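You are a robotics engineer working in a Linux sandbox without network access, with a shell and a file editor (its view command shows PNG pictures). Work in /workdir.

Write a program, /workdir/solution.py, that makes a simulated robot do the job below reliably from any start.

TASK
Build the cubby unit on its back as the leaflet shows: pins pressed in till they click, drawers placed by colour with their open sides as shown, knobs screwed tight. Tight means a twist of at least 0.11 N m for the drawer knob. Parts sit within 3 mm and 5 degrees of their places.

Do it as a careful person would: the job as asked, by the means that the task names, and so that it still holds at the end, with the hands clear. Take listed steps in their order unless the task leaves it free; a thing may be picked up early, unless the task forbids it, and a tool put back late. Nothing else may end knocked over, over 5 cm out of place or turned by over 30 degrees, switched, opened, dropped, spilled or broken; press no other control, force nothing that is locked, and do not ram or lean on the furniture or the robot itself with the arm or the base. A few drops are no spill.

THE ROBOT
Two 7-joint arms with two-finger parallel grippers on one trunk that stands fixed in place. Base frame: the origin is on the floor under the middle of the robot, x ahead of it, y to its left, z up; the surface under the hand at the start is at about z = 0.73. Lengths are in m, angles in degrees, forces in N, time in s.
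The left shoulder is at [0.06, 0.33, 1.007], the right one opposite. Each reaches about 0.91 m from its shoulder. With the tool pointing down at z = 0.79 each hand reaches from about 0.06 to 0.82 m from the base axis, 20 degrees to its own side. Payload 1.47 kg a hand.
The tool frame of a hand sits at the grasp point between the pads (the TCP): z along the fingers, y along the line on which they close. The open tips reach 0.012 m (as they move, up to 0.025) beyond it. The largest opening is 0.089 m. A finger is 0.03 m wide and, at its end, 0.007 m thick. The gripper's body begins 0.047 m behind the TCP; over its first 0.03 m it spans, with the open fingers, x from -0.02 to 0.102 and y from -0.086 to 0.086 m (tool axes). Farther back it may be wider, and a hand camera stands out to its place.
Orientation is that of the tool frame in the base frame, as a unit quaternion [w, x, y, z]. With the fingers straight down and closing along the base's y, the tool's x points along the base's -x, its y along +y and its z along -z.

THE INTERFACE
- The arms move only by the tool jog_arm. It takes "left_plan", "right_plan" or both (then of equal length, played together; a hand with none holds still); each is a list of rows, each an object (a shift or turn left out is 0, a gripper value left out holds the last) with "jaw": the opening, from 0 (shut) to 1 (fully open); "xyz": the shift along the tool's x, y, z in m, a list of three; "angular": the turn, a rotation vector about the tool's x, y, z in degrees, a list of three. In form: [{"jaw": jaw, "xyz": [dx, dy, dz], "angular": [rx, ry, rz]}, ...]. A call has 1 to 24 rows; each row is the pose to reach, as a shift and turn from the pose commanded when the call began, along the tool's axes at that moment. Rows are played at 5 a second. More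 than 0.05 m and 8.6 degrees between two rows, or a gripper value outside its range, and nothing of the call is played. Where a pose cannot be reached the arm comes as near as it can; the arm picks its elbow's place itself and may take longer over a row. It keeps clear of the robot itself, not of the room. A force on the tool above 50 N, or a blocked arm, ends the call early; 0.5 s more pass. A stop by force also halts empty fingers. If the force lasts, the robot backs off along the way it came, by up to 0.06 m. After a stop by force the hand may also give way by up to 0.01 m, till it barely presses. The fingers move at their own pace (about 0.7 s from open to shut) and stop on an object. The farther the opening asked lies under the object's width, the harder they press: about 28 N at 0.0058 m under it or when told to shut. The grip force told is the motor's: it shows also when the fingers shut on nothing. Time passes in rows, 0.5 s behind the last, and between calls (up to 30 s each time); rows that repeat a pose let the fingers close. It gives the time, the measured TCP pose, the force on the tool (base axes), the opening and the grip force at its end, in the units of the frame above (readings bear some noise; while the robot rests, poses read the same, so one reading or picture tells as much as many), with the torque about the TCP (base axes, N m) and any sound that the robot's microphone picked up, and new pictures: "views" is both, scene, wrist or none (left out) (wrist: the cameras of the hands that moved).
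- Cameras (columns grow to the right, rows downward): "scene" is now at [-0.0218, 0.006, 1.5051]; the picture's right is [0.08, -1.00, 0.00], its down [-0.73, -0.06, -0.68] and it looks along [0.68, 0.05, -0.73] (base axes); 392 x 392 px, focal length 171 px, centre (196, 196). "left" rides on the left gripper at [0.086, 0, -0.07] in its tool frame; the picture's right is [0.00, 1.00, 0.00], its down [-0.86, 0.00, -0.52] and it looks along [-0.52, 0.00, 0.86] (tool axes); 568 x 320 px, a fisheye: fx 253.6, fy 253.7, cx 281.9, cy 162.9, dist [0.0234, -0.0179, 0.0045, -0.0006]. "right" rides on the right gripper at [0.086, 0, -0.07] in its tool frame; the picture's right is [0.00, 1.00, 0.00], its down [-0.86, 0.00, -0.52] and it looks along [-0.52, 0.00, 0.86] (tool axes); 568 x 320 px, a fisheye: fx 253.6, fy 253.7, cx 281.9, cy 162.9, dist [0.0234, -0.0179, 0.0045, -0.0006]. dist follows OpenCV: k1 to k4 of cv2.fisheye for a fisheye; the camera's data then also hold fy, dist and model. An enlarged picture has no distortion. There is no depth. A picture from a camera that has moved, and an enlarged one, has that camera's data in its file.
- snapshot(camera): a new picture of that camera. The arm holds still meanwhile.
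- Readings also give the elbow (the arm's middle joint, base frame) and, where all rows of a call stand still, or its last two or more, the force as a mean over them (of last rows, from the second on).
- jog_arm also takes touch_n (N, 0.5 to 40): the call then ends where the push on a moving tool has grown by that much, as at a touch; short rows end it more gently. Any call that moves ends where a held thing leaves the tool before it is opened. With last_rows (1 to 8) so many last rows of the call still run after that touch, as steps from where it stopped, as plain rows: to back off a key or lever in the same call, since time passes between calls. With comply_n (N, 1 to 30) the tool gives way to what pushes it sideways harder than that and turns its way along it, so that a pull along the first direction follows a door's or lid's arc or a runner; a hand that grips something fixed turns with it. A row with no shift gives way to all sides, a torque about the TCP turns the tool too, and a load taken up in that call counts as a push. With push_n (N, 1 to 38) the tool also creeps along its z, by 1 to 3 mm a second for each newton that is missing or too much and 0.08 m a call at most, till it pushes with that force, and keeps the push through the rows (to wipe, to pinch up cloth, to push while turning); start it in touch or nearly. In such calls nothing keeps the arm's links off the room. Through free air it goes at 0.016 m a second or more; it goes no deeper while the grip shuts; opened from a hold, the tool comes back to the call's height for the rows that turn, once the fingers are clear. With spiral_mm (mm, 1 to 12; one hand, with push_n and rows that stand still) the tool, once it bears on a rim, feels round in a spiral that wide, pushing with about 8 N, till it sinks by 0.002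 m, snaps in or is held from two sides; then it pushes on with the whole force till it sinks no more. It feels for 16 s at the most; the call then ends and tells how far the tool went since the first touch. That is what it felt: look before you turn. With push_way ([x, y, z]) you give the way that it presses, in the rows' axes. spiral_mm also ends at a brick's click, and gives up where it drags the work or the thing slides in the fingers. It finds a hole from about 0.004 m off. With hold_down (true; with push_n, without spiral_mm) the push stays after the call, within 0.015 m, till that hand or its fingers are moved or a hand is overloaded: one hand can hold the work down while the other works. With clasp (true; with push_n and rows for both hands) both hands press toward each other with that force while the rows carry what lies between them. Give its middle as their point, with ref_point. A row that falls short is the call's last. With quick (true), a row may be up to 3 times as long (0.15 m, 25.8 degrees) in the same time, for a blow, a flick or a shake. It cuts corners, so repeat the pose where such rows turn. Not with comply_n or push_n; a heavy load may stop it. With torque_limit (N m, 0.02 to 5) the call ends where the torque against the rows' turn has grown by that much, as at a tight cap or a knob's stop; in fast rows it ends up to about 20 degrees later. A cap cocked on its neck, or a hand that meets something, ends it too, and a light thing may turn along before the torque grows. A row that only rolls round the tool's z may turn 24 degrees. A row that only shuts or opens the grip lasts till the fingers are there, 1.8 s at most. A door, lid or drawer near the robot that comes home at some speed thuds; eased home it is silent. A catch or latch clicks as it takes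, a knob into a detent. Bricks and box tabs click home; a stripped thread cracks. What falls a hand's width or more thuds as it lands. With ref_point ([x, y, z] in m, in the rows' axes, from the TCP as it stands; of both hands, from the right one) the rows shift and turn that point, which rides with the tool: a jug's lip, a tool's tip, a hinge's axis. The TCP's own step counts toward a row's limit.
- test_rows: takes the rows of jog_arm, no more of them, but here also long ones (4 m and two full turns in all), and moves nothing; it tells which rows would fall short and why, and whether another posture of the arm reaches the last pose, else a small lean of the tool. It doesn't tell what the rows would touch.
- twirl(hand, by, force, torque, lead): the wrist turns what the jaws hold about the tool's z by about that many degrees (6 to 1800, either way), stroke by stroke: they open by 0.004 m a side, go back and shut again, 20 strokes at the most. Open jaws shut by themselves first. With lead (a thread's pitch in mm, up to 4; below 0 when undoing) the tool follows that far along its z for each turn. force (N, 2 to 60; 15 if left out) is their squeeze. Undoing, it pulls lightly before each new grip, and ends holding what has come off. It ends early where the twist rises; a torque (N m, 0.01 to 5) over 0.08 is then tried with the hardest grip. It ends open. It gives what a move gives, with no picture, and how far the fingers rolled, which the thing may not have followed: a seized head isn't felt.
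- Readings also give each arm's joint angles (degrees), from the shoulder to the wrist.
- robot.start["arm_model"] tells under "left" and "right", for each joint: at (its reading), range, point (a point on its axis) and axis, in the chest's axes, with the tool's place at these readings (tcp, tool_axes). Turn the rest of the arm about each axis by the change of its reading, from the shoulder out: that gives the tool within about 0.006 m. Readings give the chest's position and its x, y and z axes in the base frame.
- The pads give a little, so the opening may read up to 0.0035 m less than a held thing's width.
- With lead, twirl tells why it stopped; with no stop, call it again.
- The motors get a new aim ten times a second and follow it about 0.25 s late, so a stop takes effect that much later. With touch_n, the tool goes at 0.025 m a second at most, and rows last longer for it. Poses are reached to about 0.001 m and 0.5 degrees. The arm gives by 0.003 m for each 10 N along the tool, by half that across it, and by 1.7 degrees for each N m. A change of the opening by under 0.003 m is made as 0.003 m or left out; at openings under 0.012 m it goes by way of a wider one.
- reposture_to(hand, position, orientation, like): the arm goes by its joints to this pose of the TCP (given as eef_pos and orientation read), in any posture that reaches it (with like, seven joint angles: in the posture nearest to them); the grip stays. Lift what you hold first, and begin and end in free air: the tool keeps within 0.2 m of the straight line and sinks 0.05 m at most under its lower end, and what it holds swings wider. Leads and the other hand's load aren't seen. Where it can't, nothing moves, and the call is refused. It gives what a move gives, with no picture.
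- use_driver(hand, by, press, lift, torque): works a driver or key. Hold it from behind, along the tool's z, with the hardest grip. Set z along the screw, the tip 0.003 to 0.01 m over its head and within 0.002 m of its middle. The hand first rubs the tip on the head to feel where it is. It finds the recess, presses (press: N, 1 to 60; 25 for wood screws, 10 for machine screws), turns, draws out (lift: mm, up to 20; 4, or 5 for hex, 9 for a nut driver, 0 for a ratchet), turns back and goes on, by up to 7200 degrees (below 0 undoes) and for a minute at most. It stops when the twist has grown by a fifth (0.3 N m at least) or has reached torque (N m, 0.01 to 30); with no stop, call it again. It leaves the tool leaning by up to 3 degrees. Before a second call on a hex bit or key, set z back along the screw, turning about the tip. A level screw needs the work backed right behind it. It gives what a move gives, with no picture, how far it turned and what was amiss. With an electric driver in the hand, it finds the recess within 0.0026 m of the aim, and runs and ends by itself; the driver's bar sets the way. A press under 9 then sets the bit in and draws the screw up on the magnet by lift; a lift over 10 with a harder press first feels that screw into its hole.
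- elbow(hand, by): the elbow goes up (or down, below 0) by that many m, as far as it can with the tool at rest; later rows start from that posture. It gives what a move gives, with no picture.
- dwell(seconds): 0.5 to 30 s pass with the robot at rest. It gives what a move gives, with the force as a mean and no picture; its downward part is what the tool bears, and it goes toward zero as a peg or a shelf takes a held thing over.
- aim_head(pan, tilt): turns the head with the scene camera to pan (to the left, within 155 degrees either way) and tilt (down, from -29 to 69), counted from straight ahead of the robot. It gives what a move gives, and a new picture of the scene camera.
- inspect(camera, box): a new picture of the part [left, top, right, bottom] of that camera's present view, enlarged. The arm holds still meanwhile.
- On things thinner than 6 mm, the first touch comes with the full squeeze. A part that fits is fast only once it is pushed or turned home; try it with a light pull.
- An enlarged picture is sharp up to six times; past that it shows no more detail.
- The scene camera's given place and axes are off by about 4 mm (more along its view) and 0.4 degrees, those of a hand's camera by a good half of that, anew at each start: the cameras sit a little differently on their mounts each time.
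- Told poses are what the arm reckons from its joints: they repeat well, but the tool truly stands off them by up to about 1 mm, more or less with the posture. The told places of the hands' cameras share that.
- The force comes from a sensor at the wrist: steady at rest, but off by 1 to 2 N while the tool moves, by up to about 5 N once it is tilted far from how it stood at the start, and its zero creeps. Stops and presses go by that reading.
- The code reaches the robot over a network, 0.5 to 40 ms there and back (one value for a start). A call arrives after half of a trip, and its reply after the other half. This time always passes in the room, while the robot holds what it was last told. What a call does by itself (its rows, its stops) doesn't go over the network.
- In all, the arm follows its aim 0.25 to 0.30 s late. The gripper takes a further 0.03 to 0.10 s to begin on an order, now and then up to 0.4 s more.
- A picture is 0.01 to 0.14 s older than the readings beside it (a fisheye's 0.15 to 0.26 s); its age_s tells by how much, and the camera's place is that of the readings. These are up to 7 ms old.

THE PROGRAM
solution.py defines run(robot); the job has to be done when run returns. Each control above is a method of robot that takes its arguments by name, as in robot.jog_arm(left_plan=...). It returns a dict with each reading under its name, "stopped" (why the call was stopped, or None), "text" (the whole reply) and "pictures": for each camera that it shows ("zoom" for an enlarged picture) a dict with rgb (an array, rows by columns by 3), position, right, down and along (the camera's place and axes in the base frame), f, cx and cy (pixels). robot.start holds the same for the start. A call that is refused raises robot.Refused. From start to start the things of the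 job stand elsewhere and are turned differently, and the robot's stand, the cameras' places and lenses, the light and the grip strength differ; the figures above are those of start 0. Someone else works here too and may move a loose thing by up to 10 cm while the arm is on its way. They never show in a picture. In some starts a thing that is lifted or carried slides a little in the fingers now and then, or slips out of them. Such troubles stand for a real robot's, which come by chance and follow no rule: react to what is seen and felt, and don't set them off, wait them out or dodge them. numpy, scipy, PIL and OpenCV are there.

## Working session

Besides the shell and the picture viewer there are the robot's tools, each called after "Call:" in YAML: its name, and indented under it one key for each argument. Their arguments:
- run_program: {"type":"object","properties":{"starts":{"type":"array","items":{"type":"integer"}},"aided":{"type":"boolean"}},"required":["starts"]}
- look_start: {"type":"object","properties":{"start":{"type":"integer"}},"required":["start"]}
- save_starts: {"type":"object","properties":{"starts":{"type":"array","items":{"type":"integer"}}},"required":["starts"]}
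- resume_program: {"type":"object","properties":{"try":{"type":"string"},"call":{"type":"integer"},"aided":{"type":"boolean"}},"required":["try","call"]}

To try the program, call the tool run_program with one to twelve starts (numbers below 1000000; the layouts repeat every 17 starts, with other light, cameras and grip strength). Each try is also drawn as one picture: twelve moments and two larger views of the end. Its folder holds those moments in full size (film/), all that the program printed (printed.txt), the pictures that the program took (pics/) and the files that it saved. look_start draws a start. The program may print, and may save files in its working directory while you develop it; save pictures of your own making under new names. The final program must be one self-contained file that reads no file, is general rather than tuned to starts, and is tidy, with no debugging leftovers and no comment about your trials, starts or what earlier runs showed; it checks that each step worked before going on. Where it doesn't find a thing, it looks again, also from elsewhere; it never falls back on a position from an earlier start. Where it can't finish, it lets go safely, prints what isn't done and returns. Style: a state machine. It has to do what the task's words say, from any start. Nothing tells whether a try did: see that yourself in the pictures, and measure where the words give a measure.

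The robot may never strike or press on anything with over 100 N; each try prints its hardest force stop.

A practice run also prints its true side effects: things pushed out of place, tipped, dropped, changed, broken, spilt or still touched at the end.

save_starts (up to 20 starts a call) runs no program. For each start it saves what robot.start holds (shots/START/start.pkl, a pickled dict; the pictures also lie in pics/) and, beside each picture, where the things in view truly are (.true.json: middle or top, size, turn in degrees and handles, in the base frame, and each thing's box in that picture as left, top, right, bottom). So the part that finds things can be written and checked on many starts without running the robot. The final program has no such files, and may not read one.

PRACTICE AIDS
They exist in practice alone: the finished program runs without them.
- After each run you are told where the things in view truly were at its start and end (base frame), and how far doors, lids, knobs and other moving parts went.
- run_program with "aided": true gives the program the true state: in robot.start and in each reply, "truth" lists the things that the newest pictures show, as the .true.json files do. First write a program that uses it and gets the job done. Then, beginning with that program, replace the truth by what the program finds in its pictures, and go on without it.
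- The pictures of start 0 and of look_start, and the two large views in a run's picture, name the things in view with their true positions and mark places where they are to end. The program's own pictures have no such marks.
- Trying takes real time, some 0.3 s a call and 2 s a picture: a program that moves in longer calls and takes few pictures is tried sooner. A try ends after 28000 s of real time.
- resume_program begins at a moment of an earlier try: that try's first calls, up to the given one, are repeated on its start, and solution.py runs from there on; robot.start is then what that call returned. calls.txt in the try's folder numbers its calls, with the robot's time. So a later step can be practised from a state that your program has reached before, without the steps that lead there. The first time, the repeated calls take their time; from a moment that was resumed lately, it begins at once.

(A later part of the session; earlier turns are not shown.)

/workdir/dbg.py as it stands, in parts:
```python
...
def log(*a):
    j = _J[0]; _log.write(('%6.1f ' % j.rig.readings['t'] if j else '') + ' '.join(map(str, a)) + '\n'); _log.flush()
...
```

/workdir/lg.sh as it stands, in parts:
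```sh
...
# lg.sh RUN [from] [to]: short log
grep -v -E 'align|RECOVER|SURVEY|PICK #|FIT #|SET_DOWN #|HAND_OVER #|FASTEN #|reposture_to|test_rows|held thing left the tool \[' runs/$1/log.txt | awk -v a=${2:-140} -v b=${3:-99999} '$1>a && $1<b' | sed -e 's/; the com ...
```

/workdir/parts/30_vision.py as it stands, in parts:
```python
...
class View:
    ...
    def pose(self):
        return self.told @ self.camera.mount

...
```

Call:
run_program:
  starts: [50,51,52,53,54,55,56,57,58,59]
  aided: true

```text
start 50: the program ran to its end; ended at 1619 s after 786 calls; force stops 0; side effects: none; picture: runs/027_start50/film.png
truly, at the start (base frame, m): side panel middle [0.44, 0.32, 0.781], turned 0.0 degrees; side panel middle [0.5, 0.32, 0.781], turned 0.0 degrees; shelf board middle [0.56, 0.35, 0.777], turned -90.0 degrees; shelf board middle [0.62, 0.35, 0.777], turned -90.0 degrees; shelf board middle [0.68, 0.35, 0.777], turned -90.0 degrees; divider middle [0.43, 0.145, 0.781], turned 0.0 degrees; divider middle [0.43, 0.05, 0.781], turned 0.0 degrees; divider middle [0.43, -0.045, 0.781], turned 0.0 degrees; small red drawer middle [0.715, -0.285, 0.786], turned 30.0 degrees; small yellow drawer middle [0.576, -0.284, 0.786], turned -34.0 degrees; small blue drawer middle [0.67, -0.165, 0.786], turned -100.0 degrees; small green drawer middle [0.58, -0.165, 0.786], turned -82.0 degrees; drawer knob middle [0.495, -0.145, 0.753], turned -90.0 degrees; locking pin middle [0.397, -0.101, 0.766], turned 69.0 degrees; drawer knob middle [0.495, -0.201, 0.753], turned -90.0 degrees; locking pin middle [0.374, -0.174, 0.766], turned 92.0 degrees
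truly, at the end (base frame, m): side panel middle [0.59, 0.151, 0.785], turned -90.0 degrees; side panel middle [0.589, -0.05, 0.785], turned 90.0 degrees; shelf board middle [0.525, 0.051, 0.789], turned 90.0 degrees; shelf board middle [0.589, 0.051, 0.789], turned 90.0 degrees; shelf board middle [0.654, 0.05, 0.789], turned 90.0 degrees; divider middle [0.557, 0.018, 0.785], turned -90.0 degrees; divider middle [0.622, 0.083, 0.785], turned 90.0 degrees; divider middle [0.621, 0.017, 0.785], turned -91.0 degrees; small red drawer middle [0.622, 0.117, 0.798], turned -89.0 degrees; small yellow drawer middle [0.621, 0.05, 0.798], turned -91.0 degrees; small blue drawer middle [0.621, -0.016, 0.798], turned -92.0 degrees; small green drawer middle [0.557, -0.016, 0.798], turned -90.0 degrees; drawer knob middle [0.622, 0.117, 0.845], turned -28.0 degrees; locking pin middle [0.653, -0.05, 0.812], turned 68.0 degrees; drawer knob middle [0.621, 0.05, 0.845], turned 90.0 degrees; locking pin middle [0.654, 0.151, 0.812], turned 152.0 degrees
done 20 troubles 5

start 51: the program ran to its end; ended at 1368 s after 980 calls; force stops 0; side effects: none; picture: runs/027_start51/film.png
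truly, at the start (base frame, m): side panel middle [0.44, 0.27, 0.781], turned 0.0 degrees; side panel middle [0.5, 0.27, 0.781], turned 0.0 degrees; shelf board middle [0.56, 0.3, 0.777], turned -90.0 degrees; shelf board middle [0.62, 0.3, 0.777], turned -90.0 degrees; shelf board middle [0.68, 0.3, 0.777], turned -90.0 degrees; divider middle [0.43, 0.095, 0.781], turned 0.0 degrees; divider middle [0.43, 0.0, 0.781], turned 0.0 degrees; divider middle [0.43, -0.095, 0.781], turned 0.0 degrees; small red drawer middle [0.805, -0.258, 0.756], turned 91.0 degrees; small yellow drawer middle [0.58, -0.305, 0.786], turned -95.0 degrees; small blue drawer middle [0.627, -0.192, 0.786], turned 92.0 degrees; small green drawer middle [0.553, -0.22, 0.786], turned -68.0 degrees; drawer knob middle [0.495, -0.195, 0.753], turned -90.0 degrees; locking pin middle [0.443, -0.156, 0.766], turned -131.0 degrees; drawer knob middle [0.495, -0.251, 0.753], turned -90.0 degrees; locking pin middle [0.399, -0.24, 0.766], turned -117.0 degrees
truly, at the end (base frame, m): side panel middle [0.591, 0.1, 0.785], turned -90.0 degrees; side panel middle [0.591, -0.1, 0.785], turned 90.0 degrees; shelf board middle [0.591, 0.0, 0.789], turned -90.0 degrees; shelf board middle [0.527, 0.0, 0.789], turned -90.0 degrees; shelf board middle [0.655, 0.0, 0.789], turned -90.0 degrees; divider middle [0.623, 0.033, 0.785], turned 90.0 degrees; divider middle [0.558, -0.033, 0.785], turned 90.0 degrees; divider middle [0.623, -0.033, 0.785], turned 90.0 degrees; small red drawer middle [0.805, -0.258, 0.756], turned 91.0 degrees; small yellow drawer middle [0.613, -0.236, 0.767], turned 0.0 degrees; small blue drawer middle [0.622, -0.066, 0.798], turned -90.0 degrees; small green drawer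 middle [0.56, -0.067, 0.798], turned -90.0 degrees; drawer knob middle [0.495, -0.195, 0.753], turned -90.0 degrees; locking pin middle [0.655, 0.1, 0.812], turned -132.0 degrees; drawer knob middle [0.495, -0.251, 0.753], turned -90.0 degrees; locking pin middle [0.527, 0.1, 0.812], turned -116.0 degrees
done 12 troubles 18

start 52: the program ran to its end; ended at 3715 s after 2618 calls; force stops 0; side effects: none; picture: runs/027_start52/film.png
truly, at the start (base frame, m): side panel middle [0.39, 0.22, 0.781], turned 0.0 degrees; side panel middle [0.45, 0.22, 0.781], turned 0.0 degrees; shelf board middle [0.51, 0.25, 0.777], turned -90.0 degrees; shelf board middle [0.57, 0.25, 0.777], turned -90.0 degrees; shelf board middle [0.63, 0.25, 0.777], turned -90.0 degrees; divider middle [0.38, 0.045, 0.781], turned 0.0 degrees; divider middle [0.38, -0.05, 0.781], turned 0.0 degrees; divider middle [0.38, -0.145, 0.781], turned 0.0 degrees; small red drawer middle [0.657, -0.341, 0.786], turned -72.0 degrees; small yellow drawer middle [0.53, -0.355, 0.786], turned -95.0 degrees; small blue drawer middle [0.62, -0.265, 0.786], turned -100.0 degrees; small green drawer middle [0.536, -0.246, 0.786], turned -109.0 degrees; drawer knob middle [0.414, -0.243, 0.753], turned -16.0 degrees; locking pin middle [0.36, -0.233, 0.763], turned 78.0 degrees; drawer knob middle [0.409, -0.307, 0.753], turned -5.0 degrees; locking pin middle [0.314, -0.279, 0.766], turned 24.0 degrees
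truly, at the end (base frame, m): side panel middle [0.541, 0.05, 0.785], turned 90.0 degrees; side panel middle [0.541, -0.15, 0.785], turned -90.0 degrees; shelf board middle [0.605, -0.05, 0.789], turned 90.0 degrees; shelf board middle [0.541, -0.05, 0.789], turned -90.0 degrees; shelf board middle [0.477, -0.05, 0.789], turned -90.0 degrees; divider middle [0.38, 0.045, 0.781], turned 0.0 degrees; divider middle [0.38, -0.05, 0.781], turned 0.0 degrees; divider middle [0.38, -0.145, 0.781], turned 0.0 degrees; small red drawer middle [0.657, -0.341, 0.786], turned -72.0 degrees; small yellow drawer middle [0.53, -0.355, 0.786], turned -95.0 degrees; small blue drawer middle [0.62, -0.265, 0.786], turned -100.0 degrees; small green drawer middle [0.537, -0.243, 0.786], turned -114.0 degrees; drawer knob middle [0.424, 0.13, 0.753], turned 43.0 degrees; locking pin middle [0.605, -0.15, 0.812], turned -160.0 degrees; drawer knob middle [0.409, -0.307, 0.753], turned -5.0 degrees; locking pin middle [0.428, -0.154, 0.748], turned -37.0 degrees
done 8 troubles 16

start 53: the program ran to its end; ended at 904 s after 649 calls; force stops 0; side effects: none; picture: runs/027_start53/film.png
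truly, at the start (base frame, m): side panel middle [0.44, 0.27, 0.781], turned 0.0 degrees; side panel middle [0.5, 0.27, 0.781], turned 0.0 degrees; shelf board middle [0.56, 0.3, 0.777], turned -90.0 degrees; shelf board middle [0.62, 0.3, 0.777], turned -90.0 degrees; shelf board middle [0.68, 0.3, 0.777], turned -90.0 degrees; divider middle [0.43, 0.095, 0.781], turned 0.0 degrees; divider middle [0.43, 0.0, 0.781], turned 0.0 degrees; divider middle [0.43, -0.095, 0.781], turned 0.0 degrees; small red drawer middle [0.712, -0.313, 0.786], turned -153.0 degrees; small yellow drawer middle [0.623, -0.355, 0.786], turned -95.0 degrees; small blue drawer middle [0.682, -0.203, 0.786], turned 171.0 degrees; small green drawer middle [0.594, -0.248, 0.786], turned 83.0 degrees; drawer knob middle [0.495, -0.195, 0.753], turned -90.0 degrees; locking pin middle [0.418, -0.159, 0.766], turned -5.0 degrees; drawer knob middle [0.495, -0.251, 0.753], turned -90.0 degrees; locking pin middle [0.455, -0.25, 0.766], turned 37.0 degrees
truly, at the end (base frame, m): side panel middle [0.59, 0.101, 0.785], turned 90.0 degrees; side panel middle [0.591, -0.099, 0.785], turned -90.0 degrees; shelf board middle [0.655, 0.001, 0.789], turned 90.0 degrees; shelf board middle [0.59, 0.001, 0.789], turned -90.0 degrees; shelf board middle [0.527, 0.001, 0.789], turned 90.0 degrees; divider middle [0.43, 0.095, 0.781], turned 0.0 degrees; divider middle [0.43, 0.0, 0.781], turned 0.0 degrees; divider middle [0.43, -0.095, 0.781], turned 0.0 degrees; small red drawer middle [0.712, -0.313, 0.786], turned -153.0 degrees; small yellow drawer middle [0.623, -0.355, 0.786], turned -95.0 degrees; small blue drawer middle [0.682, -0.203, 0.786], turned 171.0 degrees; small green drawer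 middle [0.594, -0.248, 0.786], turned 83.0 degrees; drawer knob middle [0.495, -0.195, 0.753], turned -90.0 degrees; locking pin middle [0.526, 0.101, 0.812], turned -5.0 degrees; drawer knob middle [0.495, -0.251, 0.753], turned -90.0 degrees; locking pin middle [0.507, -0.13, 0.755], turned 16.0 degrees
done 8 troubles 14

start 54: the program ran to its end; ended at 873 s after 609 calls; force stops 0; side effects: none; picture: runs/027_start54/film.png
truly, at the start (base frame, m): side panel middle [0.44, 0.22, 0.781], turned 0.0 degrees; side panel middle [0.5, 0.22, 0.781], turned 0.0 degrees; shelf board middle [0.56, 0.25, 0.777], turned -90.0 degrees; shelf board middle [0.62, 0.25, 0.777], turned -90.0 degrees; shelf board middle [0.68, 0.25, 0.777], turned -90.0 degrees; divider middle [0.43, 0.045, 0.781], turned 0.0 degrees; divider middle [0.43, -0.05, 0.781], turned 0.0 degrees; divider middle [0.43, -0.145, 0.781], turned 0.0 degrees; small red drawer middle [0.694, -0.385, 0.786], turned 94.0 degrees; small yellow drawer middle [0.58, -0.355, 0.786], turned -95.0 degrees; small blue drawer middle [0.653, -0.261, 0.786], turned -21.0 degrees; small green drawer middle [0.551, -0.269, 0.786], turned -172.0 degrees; drawer knob middle [0.495, -0.245, 0.753], turned -90.0 degrees; locking pin middle [0.385, -0.165, 0.766], turned 123.0 degrees; drawer knob middle [0.473, -0.302, 0.753], turned 162.0 degrees; locking pin middle [0.396, -0.309, 0.766], turned -47.0 degrees
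truly, at the end (base frame, m): side panel middle [0.591, -0.15, 0.785], turned -90.0 degrees; side panel middle [0.591, 0.05, 0.785], turned 90.0 degrees; shelf board middle [0.527, -0.05, 0.789], turned 90.0 degrees; shelf board middle [0.655, -0.05, 0.789], turned -90.0 degrees; shelf board middle [0.591, -0.05, 0.789], turned -90.0 degrees; divider middle [0.43, 0.045, 0.781], turned 0.0 degrees; divider middle [0.43, -0.05, 0.781], turned 0.0 degrees; divider middle [0.43, -0.145, 0.781], turned 0.0 degrees; small red drawer middle [0.694, -0.385, 0.786], turned 94.0 degrees; small yellow drawer middle [0.58, -0.355, 0.786], turned -95.0 degrees; small blue drawer middle [0.653, -0.261, 0.786], turned -21.0 degrees; small green drawer middle [0.551, -0.269, 0.786], turned -172.0 degrees; drawer knob middle [0.495, -0.245, 0.753], turned -90.0 degrees; locking pin middle [0.57, 0.004, 0.76], turned 161.0 degrees; drawer knob middle [0.473, -0.302, 0.753], turned 162.0 degrees; locking pin middle [0.396, -0.309, 0.766], turned -47.0 degrees
done 5 troubles 13

start 55: the program ran to its end; ended at 2001 s after 1200 calls; force stops 0; side effects: none; picture: runs/027_start55/film.png
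truly, at the start (base frame, m): side panel middle [0.39, 0.27, 0.781], turned 0.0 degrees; side panel middle [0.45, 0.27, 0.781], turned 0.0 degrees; shelf board middle [0.51, 0.3, 0.777], turned -90.0 degrees; shelf board middle [0.57, 0.3, 0.777], turned -90.0 degrees; shelf board middle [0.63, 0.3, 0.777], turned -90.0 degrees; divider middle [0.38, 0.095, 0.781], turned 0.0 degrees; divider middle [0.38, 0.0, 0.781], turned 0.0 degrees; divider middle [0.38, -0.095, 0.781], turned 0.0 degrees; small red drawer middle [0.612, -0.342, 0.786], turned -13.0 degrees; small yellow drawer middle [0.53, -0.305, 0.786], turned -95.0 degrees; small blue drawer middle [0.601, -0.199, 0.786], turned 20.0 degrees; small green drawer middle [0.506, -0.2, 0.786], turned 110.0 degrees; drawer knob middle [0.417, -0.203, 0.753], turned 107.0 degrees; locking pin middle [0.305, -0.226, 0.754], turned -83.0 degrees; drawer knob middle [0.445, -0.251, 0.753], turned -90.0 degrees; locking pin middle [0.339, -0.248, 0.766], turned 178.0 degrees
truly, at the end (base frame, m): side panel middle [0.541, -0.1, 0.785], turned 90.0 degrees; side panel middle [0.54, 0.1, 0.785], turned 90.0 degrees; shelf board middle [0.605, 0.0, 0.789], turned 90.0 degrees; shelf board middle [0.477, 0.0, 0.789], turned -90.0 degrees; shelf board middle [0.54, 0.0, 0.789], turned 90.0 degrees; divider middle [0.573, 0.033, 0.785], turned 90.0 degrees; divider middle [0.572, -0.033, 0.785], turned 90.0 degrees; divider middle [0.508, -0.033, 0.785], turned -90.0 degrees; small red drawer middle [0.573, 0.066, 0.798], turned -90.0 degrees; small yellow drawer middle [0.573, 0.001, 0.798], turned -90.0 degrees; small blue drawer middle [0.574, -0.066, 0.798], turned -90.0 degrees; small green drawer middle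 [0.508, -0.067, 0.798], turned -89.0 degrees; drawer knob middle [0.466, -0.21, 0.753], turned 33.0 degrees; locking pin middle [0.477, -0.1, 0.812], turned -7.0 degrees; drawer knob middle [0.508, -0.067, 0.845], turned -86.0 degrees; locking pin middle [0.605, -0.1, 0.812], turned -92.0 degrees
done 18 troubles 19

start 56: the program ran to its end; ended at 896 s after 648 calls; force stops 0; side effects: none; picture: runs/027_start56/film.png
truly, at the start (base frame, m): side panel middle [0.34, 0.32, 0.781], turned 0.0 degrees; side panel middle [0.4, 0.32, 0.781], turned 0.0 degrees; shelf board middle [0.46, 0.35, 0.777], turned -90.0 degrees; shelf board middle [0.52, 0.35, 0.777], turned -90.0 degrees; shelf board middle [0.58, 0.35, 0.777], turned -90.0 degrees; divider middle [0.33, 0.145, 0.781], turned 0.0 degrees; divider middle [0.33, 0.05, 0.781], turned 0.0 degrees; divider middle [0.33, -0.045, 0.781], turned 0.0 degrees; small red drawer middle [0.565, -0.276, 0.786], turned 99.0 degrees; small yellow drawer middle [0.482, -0.265, 0.786], turned -107.0 degrees; small blue drawer middle [0.595, -0.156, 0.786], turned -72.0 degrees; small green drawer middle [0.484, -0.136, 0.786], turned 147.0 degrees; drawer knob middle [0.42, -0.14, 0.753], turned -114.0 degrees; locking pin middle [0.291, -0.162, 0.766], turned 17.0 degrees; drawer knob middle [0.382, -0.196, 0.753], turned 50.0 degrees; locking pin middle [0.33, -0.193, 0.77], turned -90.0 degrees
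truly, at the end (base frame, m): side panel middle [0.491, -0.05, 0.785], turned 90.0 degrees; side panel middle [0.491, 0.15, 0.785], turned 90.0 degrees; shelf board middle [0.427, 0.05, 0.789], turned -90.0 degrees; shelf board middle [0.555, 0.051, 0.789], turned -90.0 degrees; shelf board middle [0.491, 0.051, 0.789], turned -90.0 degrees; divider middle [0.33, 0.145, 0.781], turned 0.0 degrees; divider middle [0.33, 0.05, 0.781], turned 0.0 degrees; divider middle [0.33, -0.045, 0.781], turned 0.0 degrees; small red drawer middle [0.565, -0.276, 0.786], turned 99.0 degrees; small yellow drawer middle [0.482, -0.265, 0.786], turned -107.0 degrees; small blue drawer middle [0.595, -0.156, 0.786], turned -72.0 degrees; small green drawer middle [0.484, -0.136, 0.786], turned 147.0 degrees; drawer knob middle [0.42, -0.14, 0.753], turned -114.0 degrees; locking pin middle [0.297, -0.14, 0.748], turned -12.0 degrees; drawer knob middle [0.382, -0.196, 0.753], turned 50.0 degrees; locking pin middle [0.555, 0.151, 0.812], turned 60.0 degrees
done 8 troubles 15

start 57: the program ran to its end; ended at 1976 s after 1058 calls; force stops 0; side effects: none; picture: runs/027_start57/film.png
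truly, at the start (base frame, m): side panel middle [0.34, 0.17, 0.781], turned 0.0 degrees; side panel middle [0.4, 0.17, 0.781], turned 0.0 degrees; shelf board middle [0.46, 0.2, 0.777], turned -90.0 degrees; shelf board middle [0.52, 0.2, 0.777], turned -90.0 degrees; shelf board middle [0.58, 0.2, 0.777], turned -90.0 degrees; divider middle [0.33, -0.005, 0.781], turned 0.0 degrees; divider middle [0.33, -0.1, 0.781], turned 0.0 degrees; divider middle [0.33, -0.195, 0.781], turned 0.0 degrees; small red drawer middle [0.607, -0.401, 0.786], turned -56.0 degrees; small yellow drawer middle [0.48, -0.405, 0.786], turned -95.0 degrees; small blue drawer middle [0.57, -0.315, 0.786], turned -100.0 degrees; small green drawer middle [0.499, -0.305, 0.786], turned 83.0 degrees; drawer knob middle [0.42, -0.271, 0.753], turned -26.0 degrees; locking pin middle [0.294, -0.245, 0.766], turned -58.0 degrees; drawer knob middle [0.421, -0.373, 0.753], turned 2.0 degrees; locking pin middle [0.281, -0.365, 0.766], turned -91.0 degrees
truly, at the end (base frame, m): side panel middle [0.49, 0.001, 0.785], turned 90.0 degrees; side panel middle [0.489, -0.199, 0.785], turned -90.0 degrees; shelf board middle [0.489, -0.099, 0.789], turned 90.0 degrees; shelf board middle [0.554, -0.099, 0.789], turned 90.0 degrees; shelf board middle [0.425, -0.099, 0.789], turned 90.0 degrees; divider middle [0.457, -0.133, 0.785], turned 89.0 degrees; divider middle [0.522, -0.066, 0.785], turned -89.0 degrees; divider middle [0.522, -0.133, 0.785], turned -90.0 degrees; small red drawer middle [0.522, -0.034, 0.798], turned -88.0 degrees; small yellow drawer middle [0.522, -0.1, 0.798], turned -89.0 degrees; small blue drawer middle [0.522, -0.166, 0.798], turned -90.0 degrees; small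 green drawer middle [0.458, -0.166, 0.798], turned -90.0 degrees; drawer knob middle [0.522, -0.034, 0.845], turned 146.0 degrees; locking pin middle [0.554, 0.001, 0.812], turned -58.0 degrees; drawer knob middle [0.522, -0.166, 0.845], turned 4.0 degrees; locking pin middle [0.553, -0.2, 0.812], turned -91.0 degrees
done 20 troubles 12

start 58: the program ran to its end; ended at 350 s after 271 calls; force stops 0; side effects: none; picture: runs/027_start58/film.png
truly, at the start (base frame, m): side panel middle [0.29, 0.27, 0.781], turned 0.0 degrees; side panel middle [0.35, 0.27, 0.781], turned 0.0 degrees; shelf board middle [0.41, 0.3, 0.777], turned -90.0 degrees; shelf board middle [0.47, 0.3, 0.777], turned -90.0 degrees; shelf board middle [0.53, 0.3, 0.777], turned -90.0 degrees; divider middle [0.28, 0.095, 0.781], turned 0.0 degrees; divider middle [0.28, 0.0, 0.781], turned 0.0 degrees; divider middle [0.28, -0.095, 0.781], turned 0.0 degrees; small red drawer middle [0.556, -0.326, 0.786], turned 20.0 degrees; small yellow drawer middle [0.43, -0.305, 0.786], turned -95.0 degrees; small blue drawer middle [0.537, -0.198, 0.786], turned 82.0 degrees; small green drawer middle [0.43, -0.215, 0.786], turned -82.0 degrees; drawer knob middle [0.374, -0.153, 0.753], turned -12.0 degrees; locking pin middle [0.28, -0.161, 0.766], turned 176.0 degrees; drawer knob middle [0.366, -0.236, 0.753], turned 56.0 degrees; locking pin middle [0.209, -0.236, 0.745], turned -80.0 degrees
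truly, at the end (base frame, m): side panel middle [0.244, 0.293, 0.76], turned -180.0 degrees; side panel middle [0.44, -0.1, 0.785], turned 90.0 degrees; shelf board middle [0.41, 0.3, 0.777], turned -90.0 degrees; shelf board middle [0.47, 0.3, 0.777], turned -90.0 degrees; shelf board middle [0.53, 0.3, 0.777], turned -90.0 degrees; divider middle [0.28, 0.095, 0.781], turned 0.0 degrees; divider middle [0.28, 0.0, 0.781], turned 0.0 degrees; divider middle [0.28, -0.095, 0.781], turned 0.0 degrees; small red drawer middle [0.556, -0.326, 0.786], turned 20.0 degrees; small yellow drawer middle [0.43, -0.305, 0.786], turned -95.0 degrees; small blue drawer middle [0.537, -0.198, 0.786], turned 82.0 degrees; small green drawer middle [0.43, -0.215, 0.786], turned -82.0 degrees; drawer knob middle [0.374, -0.153, 0.753], turned -12.0 degrees; locking pin middle [0.28, -0.161, 0.766], turned 176.0 degrees; drawer knob middle [0.366, -0.236, 0.753], turned 56.0 degrees; locking pin middle [0.209, -0.236, 0.745], turned -80.0 degrees
done 1 troubles 13

start 59: the program ran to its end; ended at 1012 s after 723 calls; force stops 0; side effects: none; picture: runs/027_start59/film.png
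truly, at the start (base frame, m): side panel middle [0.34, 0.32, 0.781], turned 0.0 degrees; side panel middle [0.4, 0.32, 0.781], turned 0.0 degrees; shelf board middle [0.46, 0.35, 0.777], turned -90.0 degrees; shelf board middle [0.52, 0.35, 0.777], turned -90.0 degrees; shelf board middle [0.58, 0.35, 0.777], turned -90.0 degrees; divider middle [0.33, 0.145, 0.781], turned 0.0 degrees; divider middle [0.33, 0.05, 0.781], turned 0.0 degrees; divider middle [0.33, -0.045, 0.781], turned 0.0 degrees; small red drawer middle [0.699, -0.24, 0.756], turned 132.0 degrees; small yellow drawer middle [0.538, -0.304, 0.786], turned 65.0 degrees; small blue drawer middle [0.57, -0.165, 0.786], turned -100.0 degrees; small green drawer middle [0.491, -0.123, 0.786], turned 35.0 degrees; drawer knob middle [0.392, -0.127, 0.753], turned -4.0 degrees; locking pin middle [0.345, -0.122, 0.766], turned 92.0 degrees; drawer knob middle [0.445, -0.196, 0.753], turned -21.0 degrees; locking pin middle [0.283, -0.176, 0.766], turned 118.0 degrees
truly, at the end (base frame, m): side panel middle [0.491, -0.05, 0.785], turned 90.0 degrees; side panel middle [0.491, 0.15, 0.785], turned 90.0 degrees; shelf board middle [0.555, 0.05, 0.789], turned -90.0 degrees; shelf board middle [0.491, 0.05, 0.789], turned -90.0 degrees; shelf board middle [0.427, 0.05, 0.789], turned -90.0 degrees; divider middle [0.523, 0.084, 0.785], turned 90.0 degrees; divider middle [0.459, 0.017, 0.785], turned -91.0 degrees; divider middle [0.523, 0.021, 0.785], turned 90.0 degrees; small red drawer middle [0.699, -0.24, 0.756], turned 132.0 degrees; small yellow drawer middle [0.538, -0.304, 0.786], turned 65.0 degrees; small blue drawer middle [0.522, -0.023, 0.842], turned -90.0 degrees; small green drawer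 middle [0.458, -0.017, 0.798], turned -90.0 degrees; drawer knob middle [0.392, -0.127, 0.753], turned -4.0 degrees; locking pin middle [0.427, 0.15, 0.812], turned -118.0 degrees; drawer knob middle [0.445, -0.196, 0.753], turned -21.0 degrees; locking pin middle [0.555, 0.15, 0.812], turned -42.0 degrees
done 11 troubles 16
```

```bash
cd /workdir; export W=170; for s in 51 52 53; do echo "=== $s"; grep -E 'STEP|INJECTED|!!|    \+ ' runs/027_start$s/log.txt | awk '$1>190' | sed -e 's/; the commanded pose.*//' -e 's/ cpu [0-9.]*//' -e 's/  */ /g' | cut -c1-150 | awk '/STEP/{last=$0; next} {if(last)print last; last=""; print}' | head -${N:-42}; done
```

```text
=== 51
 206.2 + side panel 0.52 [-94.8 128.1 66. ] y58 t0.0 ERR[-0.6 0.1 0.1] ty-32.0 tt0
 234.4 STEP 1 side panel left [-95.1 129. 66. ] y58 t0.0 lean 0 roll -97 g [ 0. 0. -15.1] w12 FIT 0.0
 256.9 INJECTED DROP at [-44.1 113.6 113.7] y-58 t179.9
 256.9 !! FIT: the left hand was stopped: dropped
 272.4 + side panel 0.46 [-143.9 112.2 -2.6] y-84 t100.7 ERR[-2.7 0. 1.2] ty-180.0 tt101
 372.0 STEP 3 shelf board left [-30.2 300.1 57.8] y-90 t0.0 lean 0 roll 94 g [ 0. 0. -15.1] w12 FIT 0.0
 394.6 INJECTED DROP at [-20.4 198.7 137.5] y30 t179.8
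 394.6 !! FIT: the left hand was stopped: dropped
 413.5 + shelf board 0.66 [ -6.4 234.5 14.9] y-105 t90.1 ERR[0.8 0.3 1.2] ty-105.0 tt90
 539.9 STEP 6 locking pin right [-197.8 -355.1 36.2] y-0 t0.0 lean 0 roll 4 g [0. 0. 9.] w16 FIT 0.9
 556.8 INJECTED DROP at [-197.8 -355.3 132.3] y-0 t179.8
 556.8 !! PICK: the right hand was stopped: dropped
 571.3 + locking pin 0.49 [-201.6 -355. 36.2] y-0 t0.0 
 684.8 STEP 9 divider right [-161.2 -95.7 65.9] y90 t0.0 lean 0 roll 58 g [ 0. 0. -15.1] w12 FIT 0.0
 703.7 INJECTED DROP at [ -0.8 -44.2 168.4] y15 t179.7
 703.7 !! FIT: the right hand was stopped: dropped
 718.5 + divider 0.57 [-52.6 -37.5 72.2] y85 t36.5 ERR[-0.9 1.9 5.9] ty9.0 tt36
 776.0 STEP 10 divider left [-159.6 95.6 65.8] y-90 t0.1 lean 0 roll -57 g [ 0. 0. -15.1] w12 FIT 0.0
 792.0 INJECTED DROP at [-160.1 94.9 137.9] y-90 t179.9
 792.0 !! PICK: the left hand was stopped: dropped
 807.8 + divider 0.60 [-160.1 96.2 65.8] y-89 t0.1 ERR[ 0. -0.2 0.1] ty1.0 tt0
 957.0 STEP 14 yellow drawer right [ -11.9 -304.3 68.3] y-95 t0.1 lean 0 roll -8 g [0. 0. 8.7] w53 FIT 2.2
 978.0 INJECTED DROP at [ 31.4 -0.1 187.9] y0 t179.8
 978.0 !! FIT: the right hand was stopped: dropped
 993.5 + yellow drawer 0.52 [ 62.5 -32.6 114.9] y-124 t63.4 ERR[-2.8 4. -1.8] ty-125.0 tt65
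 993.5 STEP 9 yellow drawer right [ 62.5 -32.6 114.9] y-124 t63.4 lean 42 roll 111 g [ 0. -34.6 -3.3] w53 SET_DOWN 6.3
1026.2 !! CHOOSE: there is no divider that a hand can take
1110.3 + divider 0.42 [32. 33.3 70. ] y0 t0.0 ERR[-0.1 -0.1 0.2] ty90.0 tt0
1178.7 + divider 0.59 [ 32. -33.3 70. ] y0 t0.0 ERR[ 0.2 -0.7 0.1] ty90.0 tt0
1178.7 !! FASTEN: no hand gets at the divider
1200.5 !! FASTEN: no hand gets at the divider
1219.7 !! FASTEN: no hand gets at the divider
1241.6 !! FASTEN: no hand gets at the divider
1263.7 !! FASTEN: no hand gets at the divider
1285.7 !! FASTEN: no hand gets at the divider
1303.9 !! FASTEN: no hand gets at the divider
1326.5 !! FASTEN: no hand gets at the divider
1347.1 !! FASTEN: no hand gets at the divider
1367.8 !! FASTEN: no hand gets at the divider
1367.8 !! Not done: divider, divider, yellow drawer, red drawer, knob, knob, knob, knob.
=== 52
 211.4 STEP 1 side panel left [-149.1 270.2 66. ] y90 t0.0 lean 0 roll -72 g [ 0. 0. -15.1] w12 FIT 0.0
 230.1 INJECTED DROP at [-24.4 128.6 137.9] y-15 t179.7
 230.1 !! FIT: the left hand was stopped: dropped
 248.5 + side panel 0.53 [-63.8 173. 66. ] y-35 t0.0 ERR[ 0.2 0.6 -1. ] ty54.0 tt3
 371.8 STEP 5 locking pin right [-224.8 -229. 36. ] y0 t0.0 lean 0 roll 79 g [0. 0. 9.] w16 FIT 2.0
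 394.6 INJECTED DROP at [-80.6 -64. 152.5] y30 t179.7
 394.6 !! FIT: the right hand was stopped: dropped
 681.6 STEP 6 locking pin right [-170.9 -319. 36. ] y0 t0.0 lean 0 roll 37 g [ 0. 0. 15.] w16 FIT 0.8
 698.1 INJECTED DROP at [ 30.8 -131.3 167.3] y30 t179.8
 698.1 !! FIT: the right hand was stopped: dropped
 791.9 + locking pin 0.34 [-95.4 -88.3 -2.6] y47 t80.9 ERR[2.3 3. 2.1] ty-37.0 tt82
 954.2 STEP 6 locking pin right [-166.2 -186.6 27.8] y-4 t33.0 lean 3 roll -21 g [-10.5 0. 12.2] w16 FIT 2.2
1008.6 !! CHOOSE: there is no locking pin that a hand can take
1021.6 + locking pin 0.42 [-109.8 -181.1 -1.3] y135 t79.8 
1283.5 STEP 7 locking pin right [-109.6 -181.5 -1.4] y135 t78.8 lean 4 roll -61 g [-20.3 0. -6.6] w16 SET_DOWN 19.8
1330.6 + locking pin 0.45 [-44.6 199. -1.2] y-179 t79.8 
1438.0 + locking pin 0.31 [246.7 69.1 111.1] y-162 t35.6 
1438.0 STEP 7 locking pin left [-44.7 198.9 -1.3] y-179 t79.6 lean 50 roll 37 g [-19.2 0. 7.2] w16 FIT 3.2
1489.9 !! CHOOSE: there is no locking pin that a hand can take
1734.0 !! CHOOSE: there is no locking pin that a hand can take
1969.9 !! CHOOSE: there is no locking pin that a hand can take
2048.1 + locking pin 0.35 [ 53.5 101. 91.3] y-162 t16.6 
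2048.1 STEP 8 locking pin right [ 53.5 101. 91.3] y-162 t16.6 lean 17 roll 71 g [ 0. 0. 15.] w16 FIT 0.8
2055.9 !! PICK: the locking pin is not where it was
2319.9 !! CHOOSE: there is no locking pin that a hand can take
2555.3 !! CHOOSE: there is no locking pin that a hand can take
2630.6 + locking pin 0.29 [ 50.9 102.9 89.1] y165 t49.3 
2630.6 STEP 8 locking pin right [ 50.9 102.9 89.1] y165 t49.3 lean 34 roll -62 g [-5.4 0. 14.3] w16 FIT 1.1
2636.8 !! PICK: the locking pin is not where it was
2898.4 !! CHOOSE: there is no locking pin that a hand can take
3129.3 !! CHOOSE: there is no locking pin that a hand can take
3204.0 + locking pin 0.33 [ 53.1 101.4 89.7] y-176 t30.4 
3204.0 STEP 8 locking pin right [ 53.1 101.4 89.7] y-176 t30.4 lean 19 roll -61 g [-4.7 2.7 14.3] w16 FIT 1.1
3209.9 !! PICK: the locking pin is not where it was
3474.6 !! CHOOSE: there is no locking pin that a hand can take
3714.8 !! CHOOSE: there is no locking pin that a hand can take
3714.8 !! Not done: locking pin, divider, divider, divider, green drawer, blue drawer, yellow drawer, red drawer, knob, knob, knob, knob.
=== 53
 225.5 STEP 2 shelf board left [ 89.6 301. 57.9] y90 t0.0 lean 15 roll -81 g [ -5.4 0. -15.9] w12 FIT 0.3
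 245.9 INJECTED DROP at [ 78.7 179.3 173.1] y-18 t177.0
 245.9 !! FIT: the left hand was stopped: dropped
 260.0 + shelf board 0.65 [ 88.4 209. 15.8] y106 t77.6 ERR[-1. 0.5 1.3] ty-74.0 tt76
 293.2 STEP 3 shelf board left [ 30.3 299.6 58. ] y90 t0.0 lean 0 roll -84 g [-35. 0. -15.1] w12 FIT 0.0
 311.5 INJECTED DROP at [ -0.1 -34. 154. ] y-90 t179.8
 311.5 !! FIT: the left hand was stopped: dropped
 348.7 + shelf board 0.58 [-60.9 168.4 45.5] y84 t92.9 ERR[-1.1 0.1 -0.8] ty-96.0 tt92
 570.5 STEP 8 locking pin right [-135.8 -250.2 36.1] y0 t0.0 lean 0 roll 48 g [ 0. 0. 15.] w16 FIT 0.8
 585.4 INJECTED DROP at [ -63.1 -100.2 162.5] y60 t179.8
 585.4 !! FIT: the right hand was stopped: dropped
 601.3 + locking pin 0.39 [ -79.9 -109.9 14.2] y77 t59.0 ERR[0.9 2.4 2.8] ty16.0 tt62
 601.3 !! CHOOSE: there is no locking pin that a hand can take
 623.4 + locking pin 0.40 [ -79.7 -109.6 15.1] y77 t59.3 ERR[1.2 2.6 3.9] ty16.0 tt62
 623.4 !! CHOOSE: there is no locking pin that a hand can take
 646.1 + locking pin 0.40 [ -79.7 -110.1 14.6] y76 t58.9 ERR[1. 2.2 3.3] ty16.0 tt62
 646.1 !! CHOOSE: there is no locking pin that a hand can take
 707.8 + locking pin 0.36 [ -84.7 -111.5 18.4] y85 t53.4 ERR[-1.9 1.7 5. ] ty16.0 tt62
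 707.8 !! CHOOSE: there is no locking pin that a hand can take
 725.7 + locking pin 0.37 [ -80. -110. 15.1] y76 t58.4 ERR[0.8 2.5 3.5] ty16.0 tt62
 725.7 !! CHOOSE: there is no locking pin that a hand can take
 748.8 + locking pin 0.35 [ -85.6 -110.3 16.7] y86 t57.0 ERR[-2.7 1.9 4.6] ty16.0 tt62
 748.8 !! CHOOSE: there is no locking pin that a hand can take
 771.5 + locking pin 0.40 [ -80.1 -110.5 15.4] y77 t57.9 ERR[0.9 2.1 3.7] ty16.0 tt62
 771.5 !! CHOOSE: there is no locking pin that a hand can take
 840.8 + locking pin 0.36 [ -84.8 -110.7 17.2] y85 t54.9 ERR[-2.1 2.1 4.3] ty16.0 tt62
 840.8 !! CHOOSE: there is no locking pin that a hand can take
 858.8 + locking pin 0.40 [ -79.1 -110.2 14.2] y76 t59.8 ERR[1.4 2. 3.2] ty16.0 tt62
 858.8 !! CHOOSE: there is no locking pin that a hand can take
 881.7 + locking pin 0.38 [ -80.1 -109.4 15.4] y77 t59.3 ERR[0.8 2.8 4.2] ty16.0 tt62
 881.7 !! CHOOSE: there is no locking pin that a hand can take
 904.1 + locking pin 0.39 [ -79.5 -109.4 14.7] y76 t59.8 ERR[1.3 2.7 3.7] ty16.0 tt62
 904.1 !! CHOOSE: there is no locking pin that a hand can take
 904.1 !! Not done: locking pin, divider, divider, divider, green drawer, blue drawer, yellow drawer, red drawer, knob, knob, knob, knob.
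```

```bash
cd /workdir && cat > ev.sh <<'E'
#!/bin/sh
# ev.sh RUN from [lines]: events
grep -E 'STEP|INJECTED|!!|    \+ ' runs/$1/log.txt | awk -v a=${2:-190} '$1>a' | sed -e 's/; the commanded pose.*//' -e 's/ cpu [0-9.]*//' -e 's/  */ /g' | grep -v 'stopped: dropped' | cut -c1-130 | awk '/STEP/{last=$0; next} {if(last)print last; last=""; print}' | head -${3:-20}
E
chmod +x ev.sh; for a in "54 400 8" "55 1100 16" "56 400 14" "58 100 8" "59 600 18"; do set -- $a; echo "=== $1"; ./ev.sh 027_start$1 $2 $3; done; echo; echo natural; grep -h -B0 'held thing left the tool' runs/0{18,19,20,21,22,26,27}*/log.txt | grep '!!' | wc -l; for f in runs/0{11,12,13,14,15,17,18,19,20,21,22,26,27}*/log.txt; do awk -v f=$f '/STEP/{s=$4" "$5} /!!.*(held thing left|no longer held)/{print f, s, $3}' $f; done | sed 's/runs.//;s/.log.txt//' | tr '\n' ';'
```

```text
=== 54
 443.8 + locking pin 0.43 [-17.4 77.3 11.7] y80 t79.7 ERR[ 3. -0.3 3.9] ty161.0 tt82
 443.8 !! CHOOSE: there is no locking pin that a hand can take
 483.7 + locking pin 0.44 [-17.5 77.3 11.1] y79 t82.3 ERR[ 2.5 -0.5 4.3] ty161.0 tt82
 483.7 !! CHOOSE: there is no locking pin that a hand can take
 527.8 + locking pin 0.44 [-17.1 77.9 10.4] y80 t83.4 ERR[ 3.1 -0. 3.7] ty161.0 tt82
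 527.8 !! CHOOSE: there is no locking pin that a hand can take
 570.1 + locking pin 0.44 [-17.5 77.9 10.2] y81 t85.5 ERR[ 3. -0.2 3.7] ty161.0 tt82
 570.1 !! CHOOSE: there is no locking pin that a hand can take
=== 55
1177.0 STEP 17 knob right [-134.8 -391.4 9.9] y-0 t0.0 lean 0 roll -110 g [ 0. 0. 14.9] w24 FIT 0.2
1196.3 INJECTED DROP at [ -65. -255.7 130.2] y-83 t179.8
1213.7 + knob 0.44 [ -62.9 -288.2 1.1] y-133 t79.6 
1403.1 STEP 18 knob right [-124.6 -202.8 9.9] y-0 t0.0 lean 0 roll -19 g [ 0. 0. 14.9] w24 FIT 0.2
1420.8 INJECTED DROP at [ 31.8 0.6 156.1] y-30 t179.9
1437.6 + knob 0.37 [ -6.3 -69.6 97.6] y-174 t41.0 ERR[ 0.9 -0.7 1.3] ty82.0 tt144
1437.6 STEP 18 knob right [ -6.3 -69.6 97.6] y-174 t41.0 lean 41 roll -32 g [-10. 0. 14.9] w24 FIT 0.2
1447.8 !! PICK: the fingers missed the knob
1512.0 + knob 0.43 [ 7.3 -67.7 80.9] y-179 t137.8 ERR[ 1.2 -0.2 0.1] ty82.0 tt141
1512.0 !! CHOOSE: there is no knob that a hand can take
1538.3 + knob 0.42 [ 7.1 -68. 80.3] y180 t140.5 ERR[ 1.4 -0.5 -0.2] ty82.0 tt141
1538.3 !! CHOOSE: there is no knob that a hand can take
1613.1 + knob 0.41 [ 7.4 -67.4 80.8] y-177 t138.3 ERR[ 1.4 -0.1 0. ] ty82.0 tt141
1613.1 !! CHOOSE: there is no knob that a hand can take
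1684.9 + knob 0.44 [ 7.4 -67.8 80.7] y-180 t137.7 ERR[ 1.3 -0.3 -0.1] ty82.0 tt141
1684.9 !! CHOOSE: there is no knob that a hand can take
=== 56
 436.1 STEP 6 locking pin right [-170.2 -362.1 36.1] y-0 t0.0 lean 0 roll -94 g [ 0. 0. 15.] w16 FIT 0.8
 455.3 INJECTED DROP at [-111.5 -296.9 155.3] y-82 t179.9
 472.4 + locking pin 0.46 [-170.1 -361.7 36.2] y-0 t0.0 
 512.9 STEP 7 locking pin right [-190.1 -302.4 36. ] y-0 t0.0 lean 15 roll -94 g [-2.7 4.7 14.3] w16 FIT 1.3
 551.3 !! CHOOSE: there is no locking pin that a hand can take
 570.9 + locking pin 0.38 [-187.1 -167.9 -3. ] y75 t80.1 ERR[2.3 0.2 1.2] ty-12.0 tt82
 570.9 !! CHOOSE: there is no locking pin that a hand can take
 606.8 + locking pin 0.39 [-186.7 -168. -2.7] y76 t78.6 ERR[2.9 0.1 0.9] ty-12.0 tt82
 606.8 !! CHOOSE: there is no locking pin that a hand can take
 628.1 + locking pin 0.41 [-186.5 -168.1 -1.7] y75 t80.5 ERR[ 3. -0.1 2.8] ty-12.0 tt82
 628.1 !! CHOOSE: there is no locking pin that a hand can take
 646.1 + locking pin 0.39 [-186.7 -167.8 -2.2] y75 t79.9 ERR[2.6 0.3 2. ] ty-12.0 tt82
 646.1 !! CHOOSE: there is no locking pin that a hand can take
 667.3 + locking pin 0.42 [-186.7 -167.8 -2.4] y76 t80.4 ERR[3.3 0.1 2. ] ty-12.0 tt82
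=== 58
 121.8 + blue drawer 0.65 [ 96.9 -198.1 68. ] y82 t0.0 ERR[0.3 1.1 0.5] ty82.0 tt0
 121.8 + red drawer 0.56 [ 115.9 -325.7 68. ] y19 t0.0 ERR[0.5 1.6 0.5] ty20.0 tt0
 142.6 + shelf board 0.65 [ 31. 299.9 58. ] y90 t0.0 ERR[ 0.9 1. -0. ] ty-90.0 tt0
 142.6 + shelf board 0.66 [ 91. 299.9 58. ] y90 t0.0 ERR[ 0.9 1.1 -0. ] ty-90.0 tt0
 142.6 + shelf board 0.64 [-28.8 300.1 58. ] y-90 t0.0 ERR[ 1. 1.1 -0. ] ty-90.0 tt0
 142.6 + side panel 0.60 [-149.3 269.9 66. ] y90 t0.0 ERR[ 0.6 0.7 -0. ] ty0.0 tt0
 142.6 + side panel 0.58 [-89. 269.8 66. ] y90 t0.0 ERR[ 0.9 0.8 -0. ] ty0.0 tt0
 166.8 + divider 0.60 [-159.6 95.1 66. ] y-90 t0.0 ERR[ 0.5 1. -0. ] ty0.0 tt0
=== 59
 622.7 STEP 11 divider left [-160.9 0.4 65.8] y90 t0.0 lean 0 roll -44 g [ 0. 0. -15.1] w12 FIT 0.0
 640.4 INJECTED DROP at [-85.8 -19.5 152.2] y-38 t179.8
 654.6 + divider 0.59 [-115.5 -12.5 66. ] y-58 t0.0 ERR[1. 0.4 0.2] ty31.0 tt0
 726.9 STEP 13 blue drawer right [ 79.4 -215.2 67.8] y-100 t0.0 lean 0 roll -28 g [0. 0. 8.7] w53 FIT 1.0
 745.6 INJECTED DROP at [ 31.8 -66.4 188.4] y-0 t180.0
 760.5 + blue drawer 0.58 [ 31.1 -101.7 108.4] y-89 t53.8 ERR[ 0.1 4.5 -3.1] ty-90.0 tt54
 760.5 + locking pin 0.45 [ 63.8 -100.2 82. ] y0 t0.0 
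 760.5 !! FASTEN: no hand gets at the locking pin
 784.3 !! FASTEN: no hand gets at the locking pin
 802.8 !! FASTEN: no hand gets at the locking pin
 825.0 !! FASTEN: no hand gets at the locking pin
 849.1 !! FASTEN: no hand gets at the locking pin
 872.9 !! FASTEN: no hand gets at the locking pin
 896.7 !! FASTEN: no hand gets at the locking pin
 919.0 !! FASTEN: no hand gets at the locking pin
 942.0 !! FASTEN: no hand gets at the locking pin
 964.7 !! FASTEN: no hand gets at the locking pin
 988.4 !! FASTEN: no hand gets at the locking pin

natural
14
014_start4 side panel FIT:;014_start9 side panel FIT:;015_start5 shelf board PICK:;019_start29 shelf board PICK:;019_start29 red drawer PICK:;021_start20 shelf board PICK:;021_start30 red drawer FIT:;021_start31 shelf board FIT:;021_start31 green drawer SET_DOWN:;021_start32 shelf board PICK:;021_start34 green drawer PICK:;026_start43 shelf board PICK:;026_start43 divider right FIT:;026_start44 side panel PICK:;026_start49 shelf board PICK:;027_start57 shelf board PICK:;027_start58 side panel PICK:;
```

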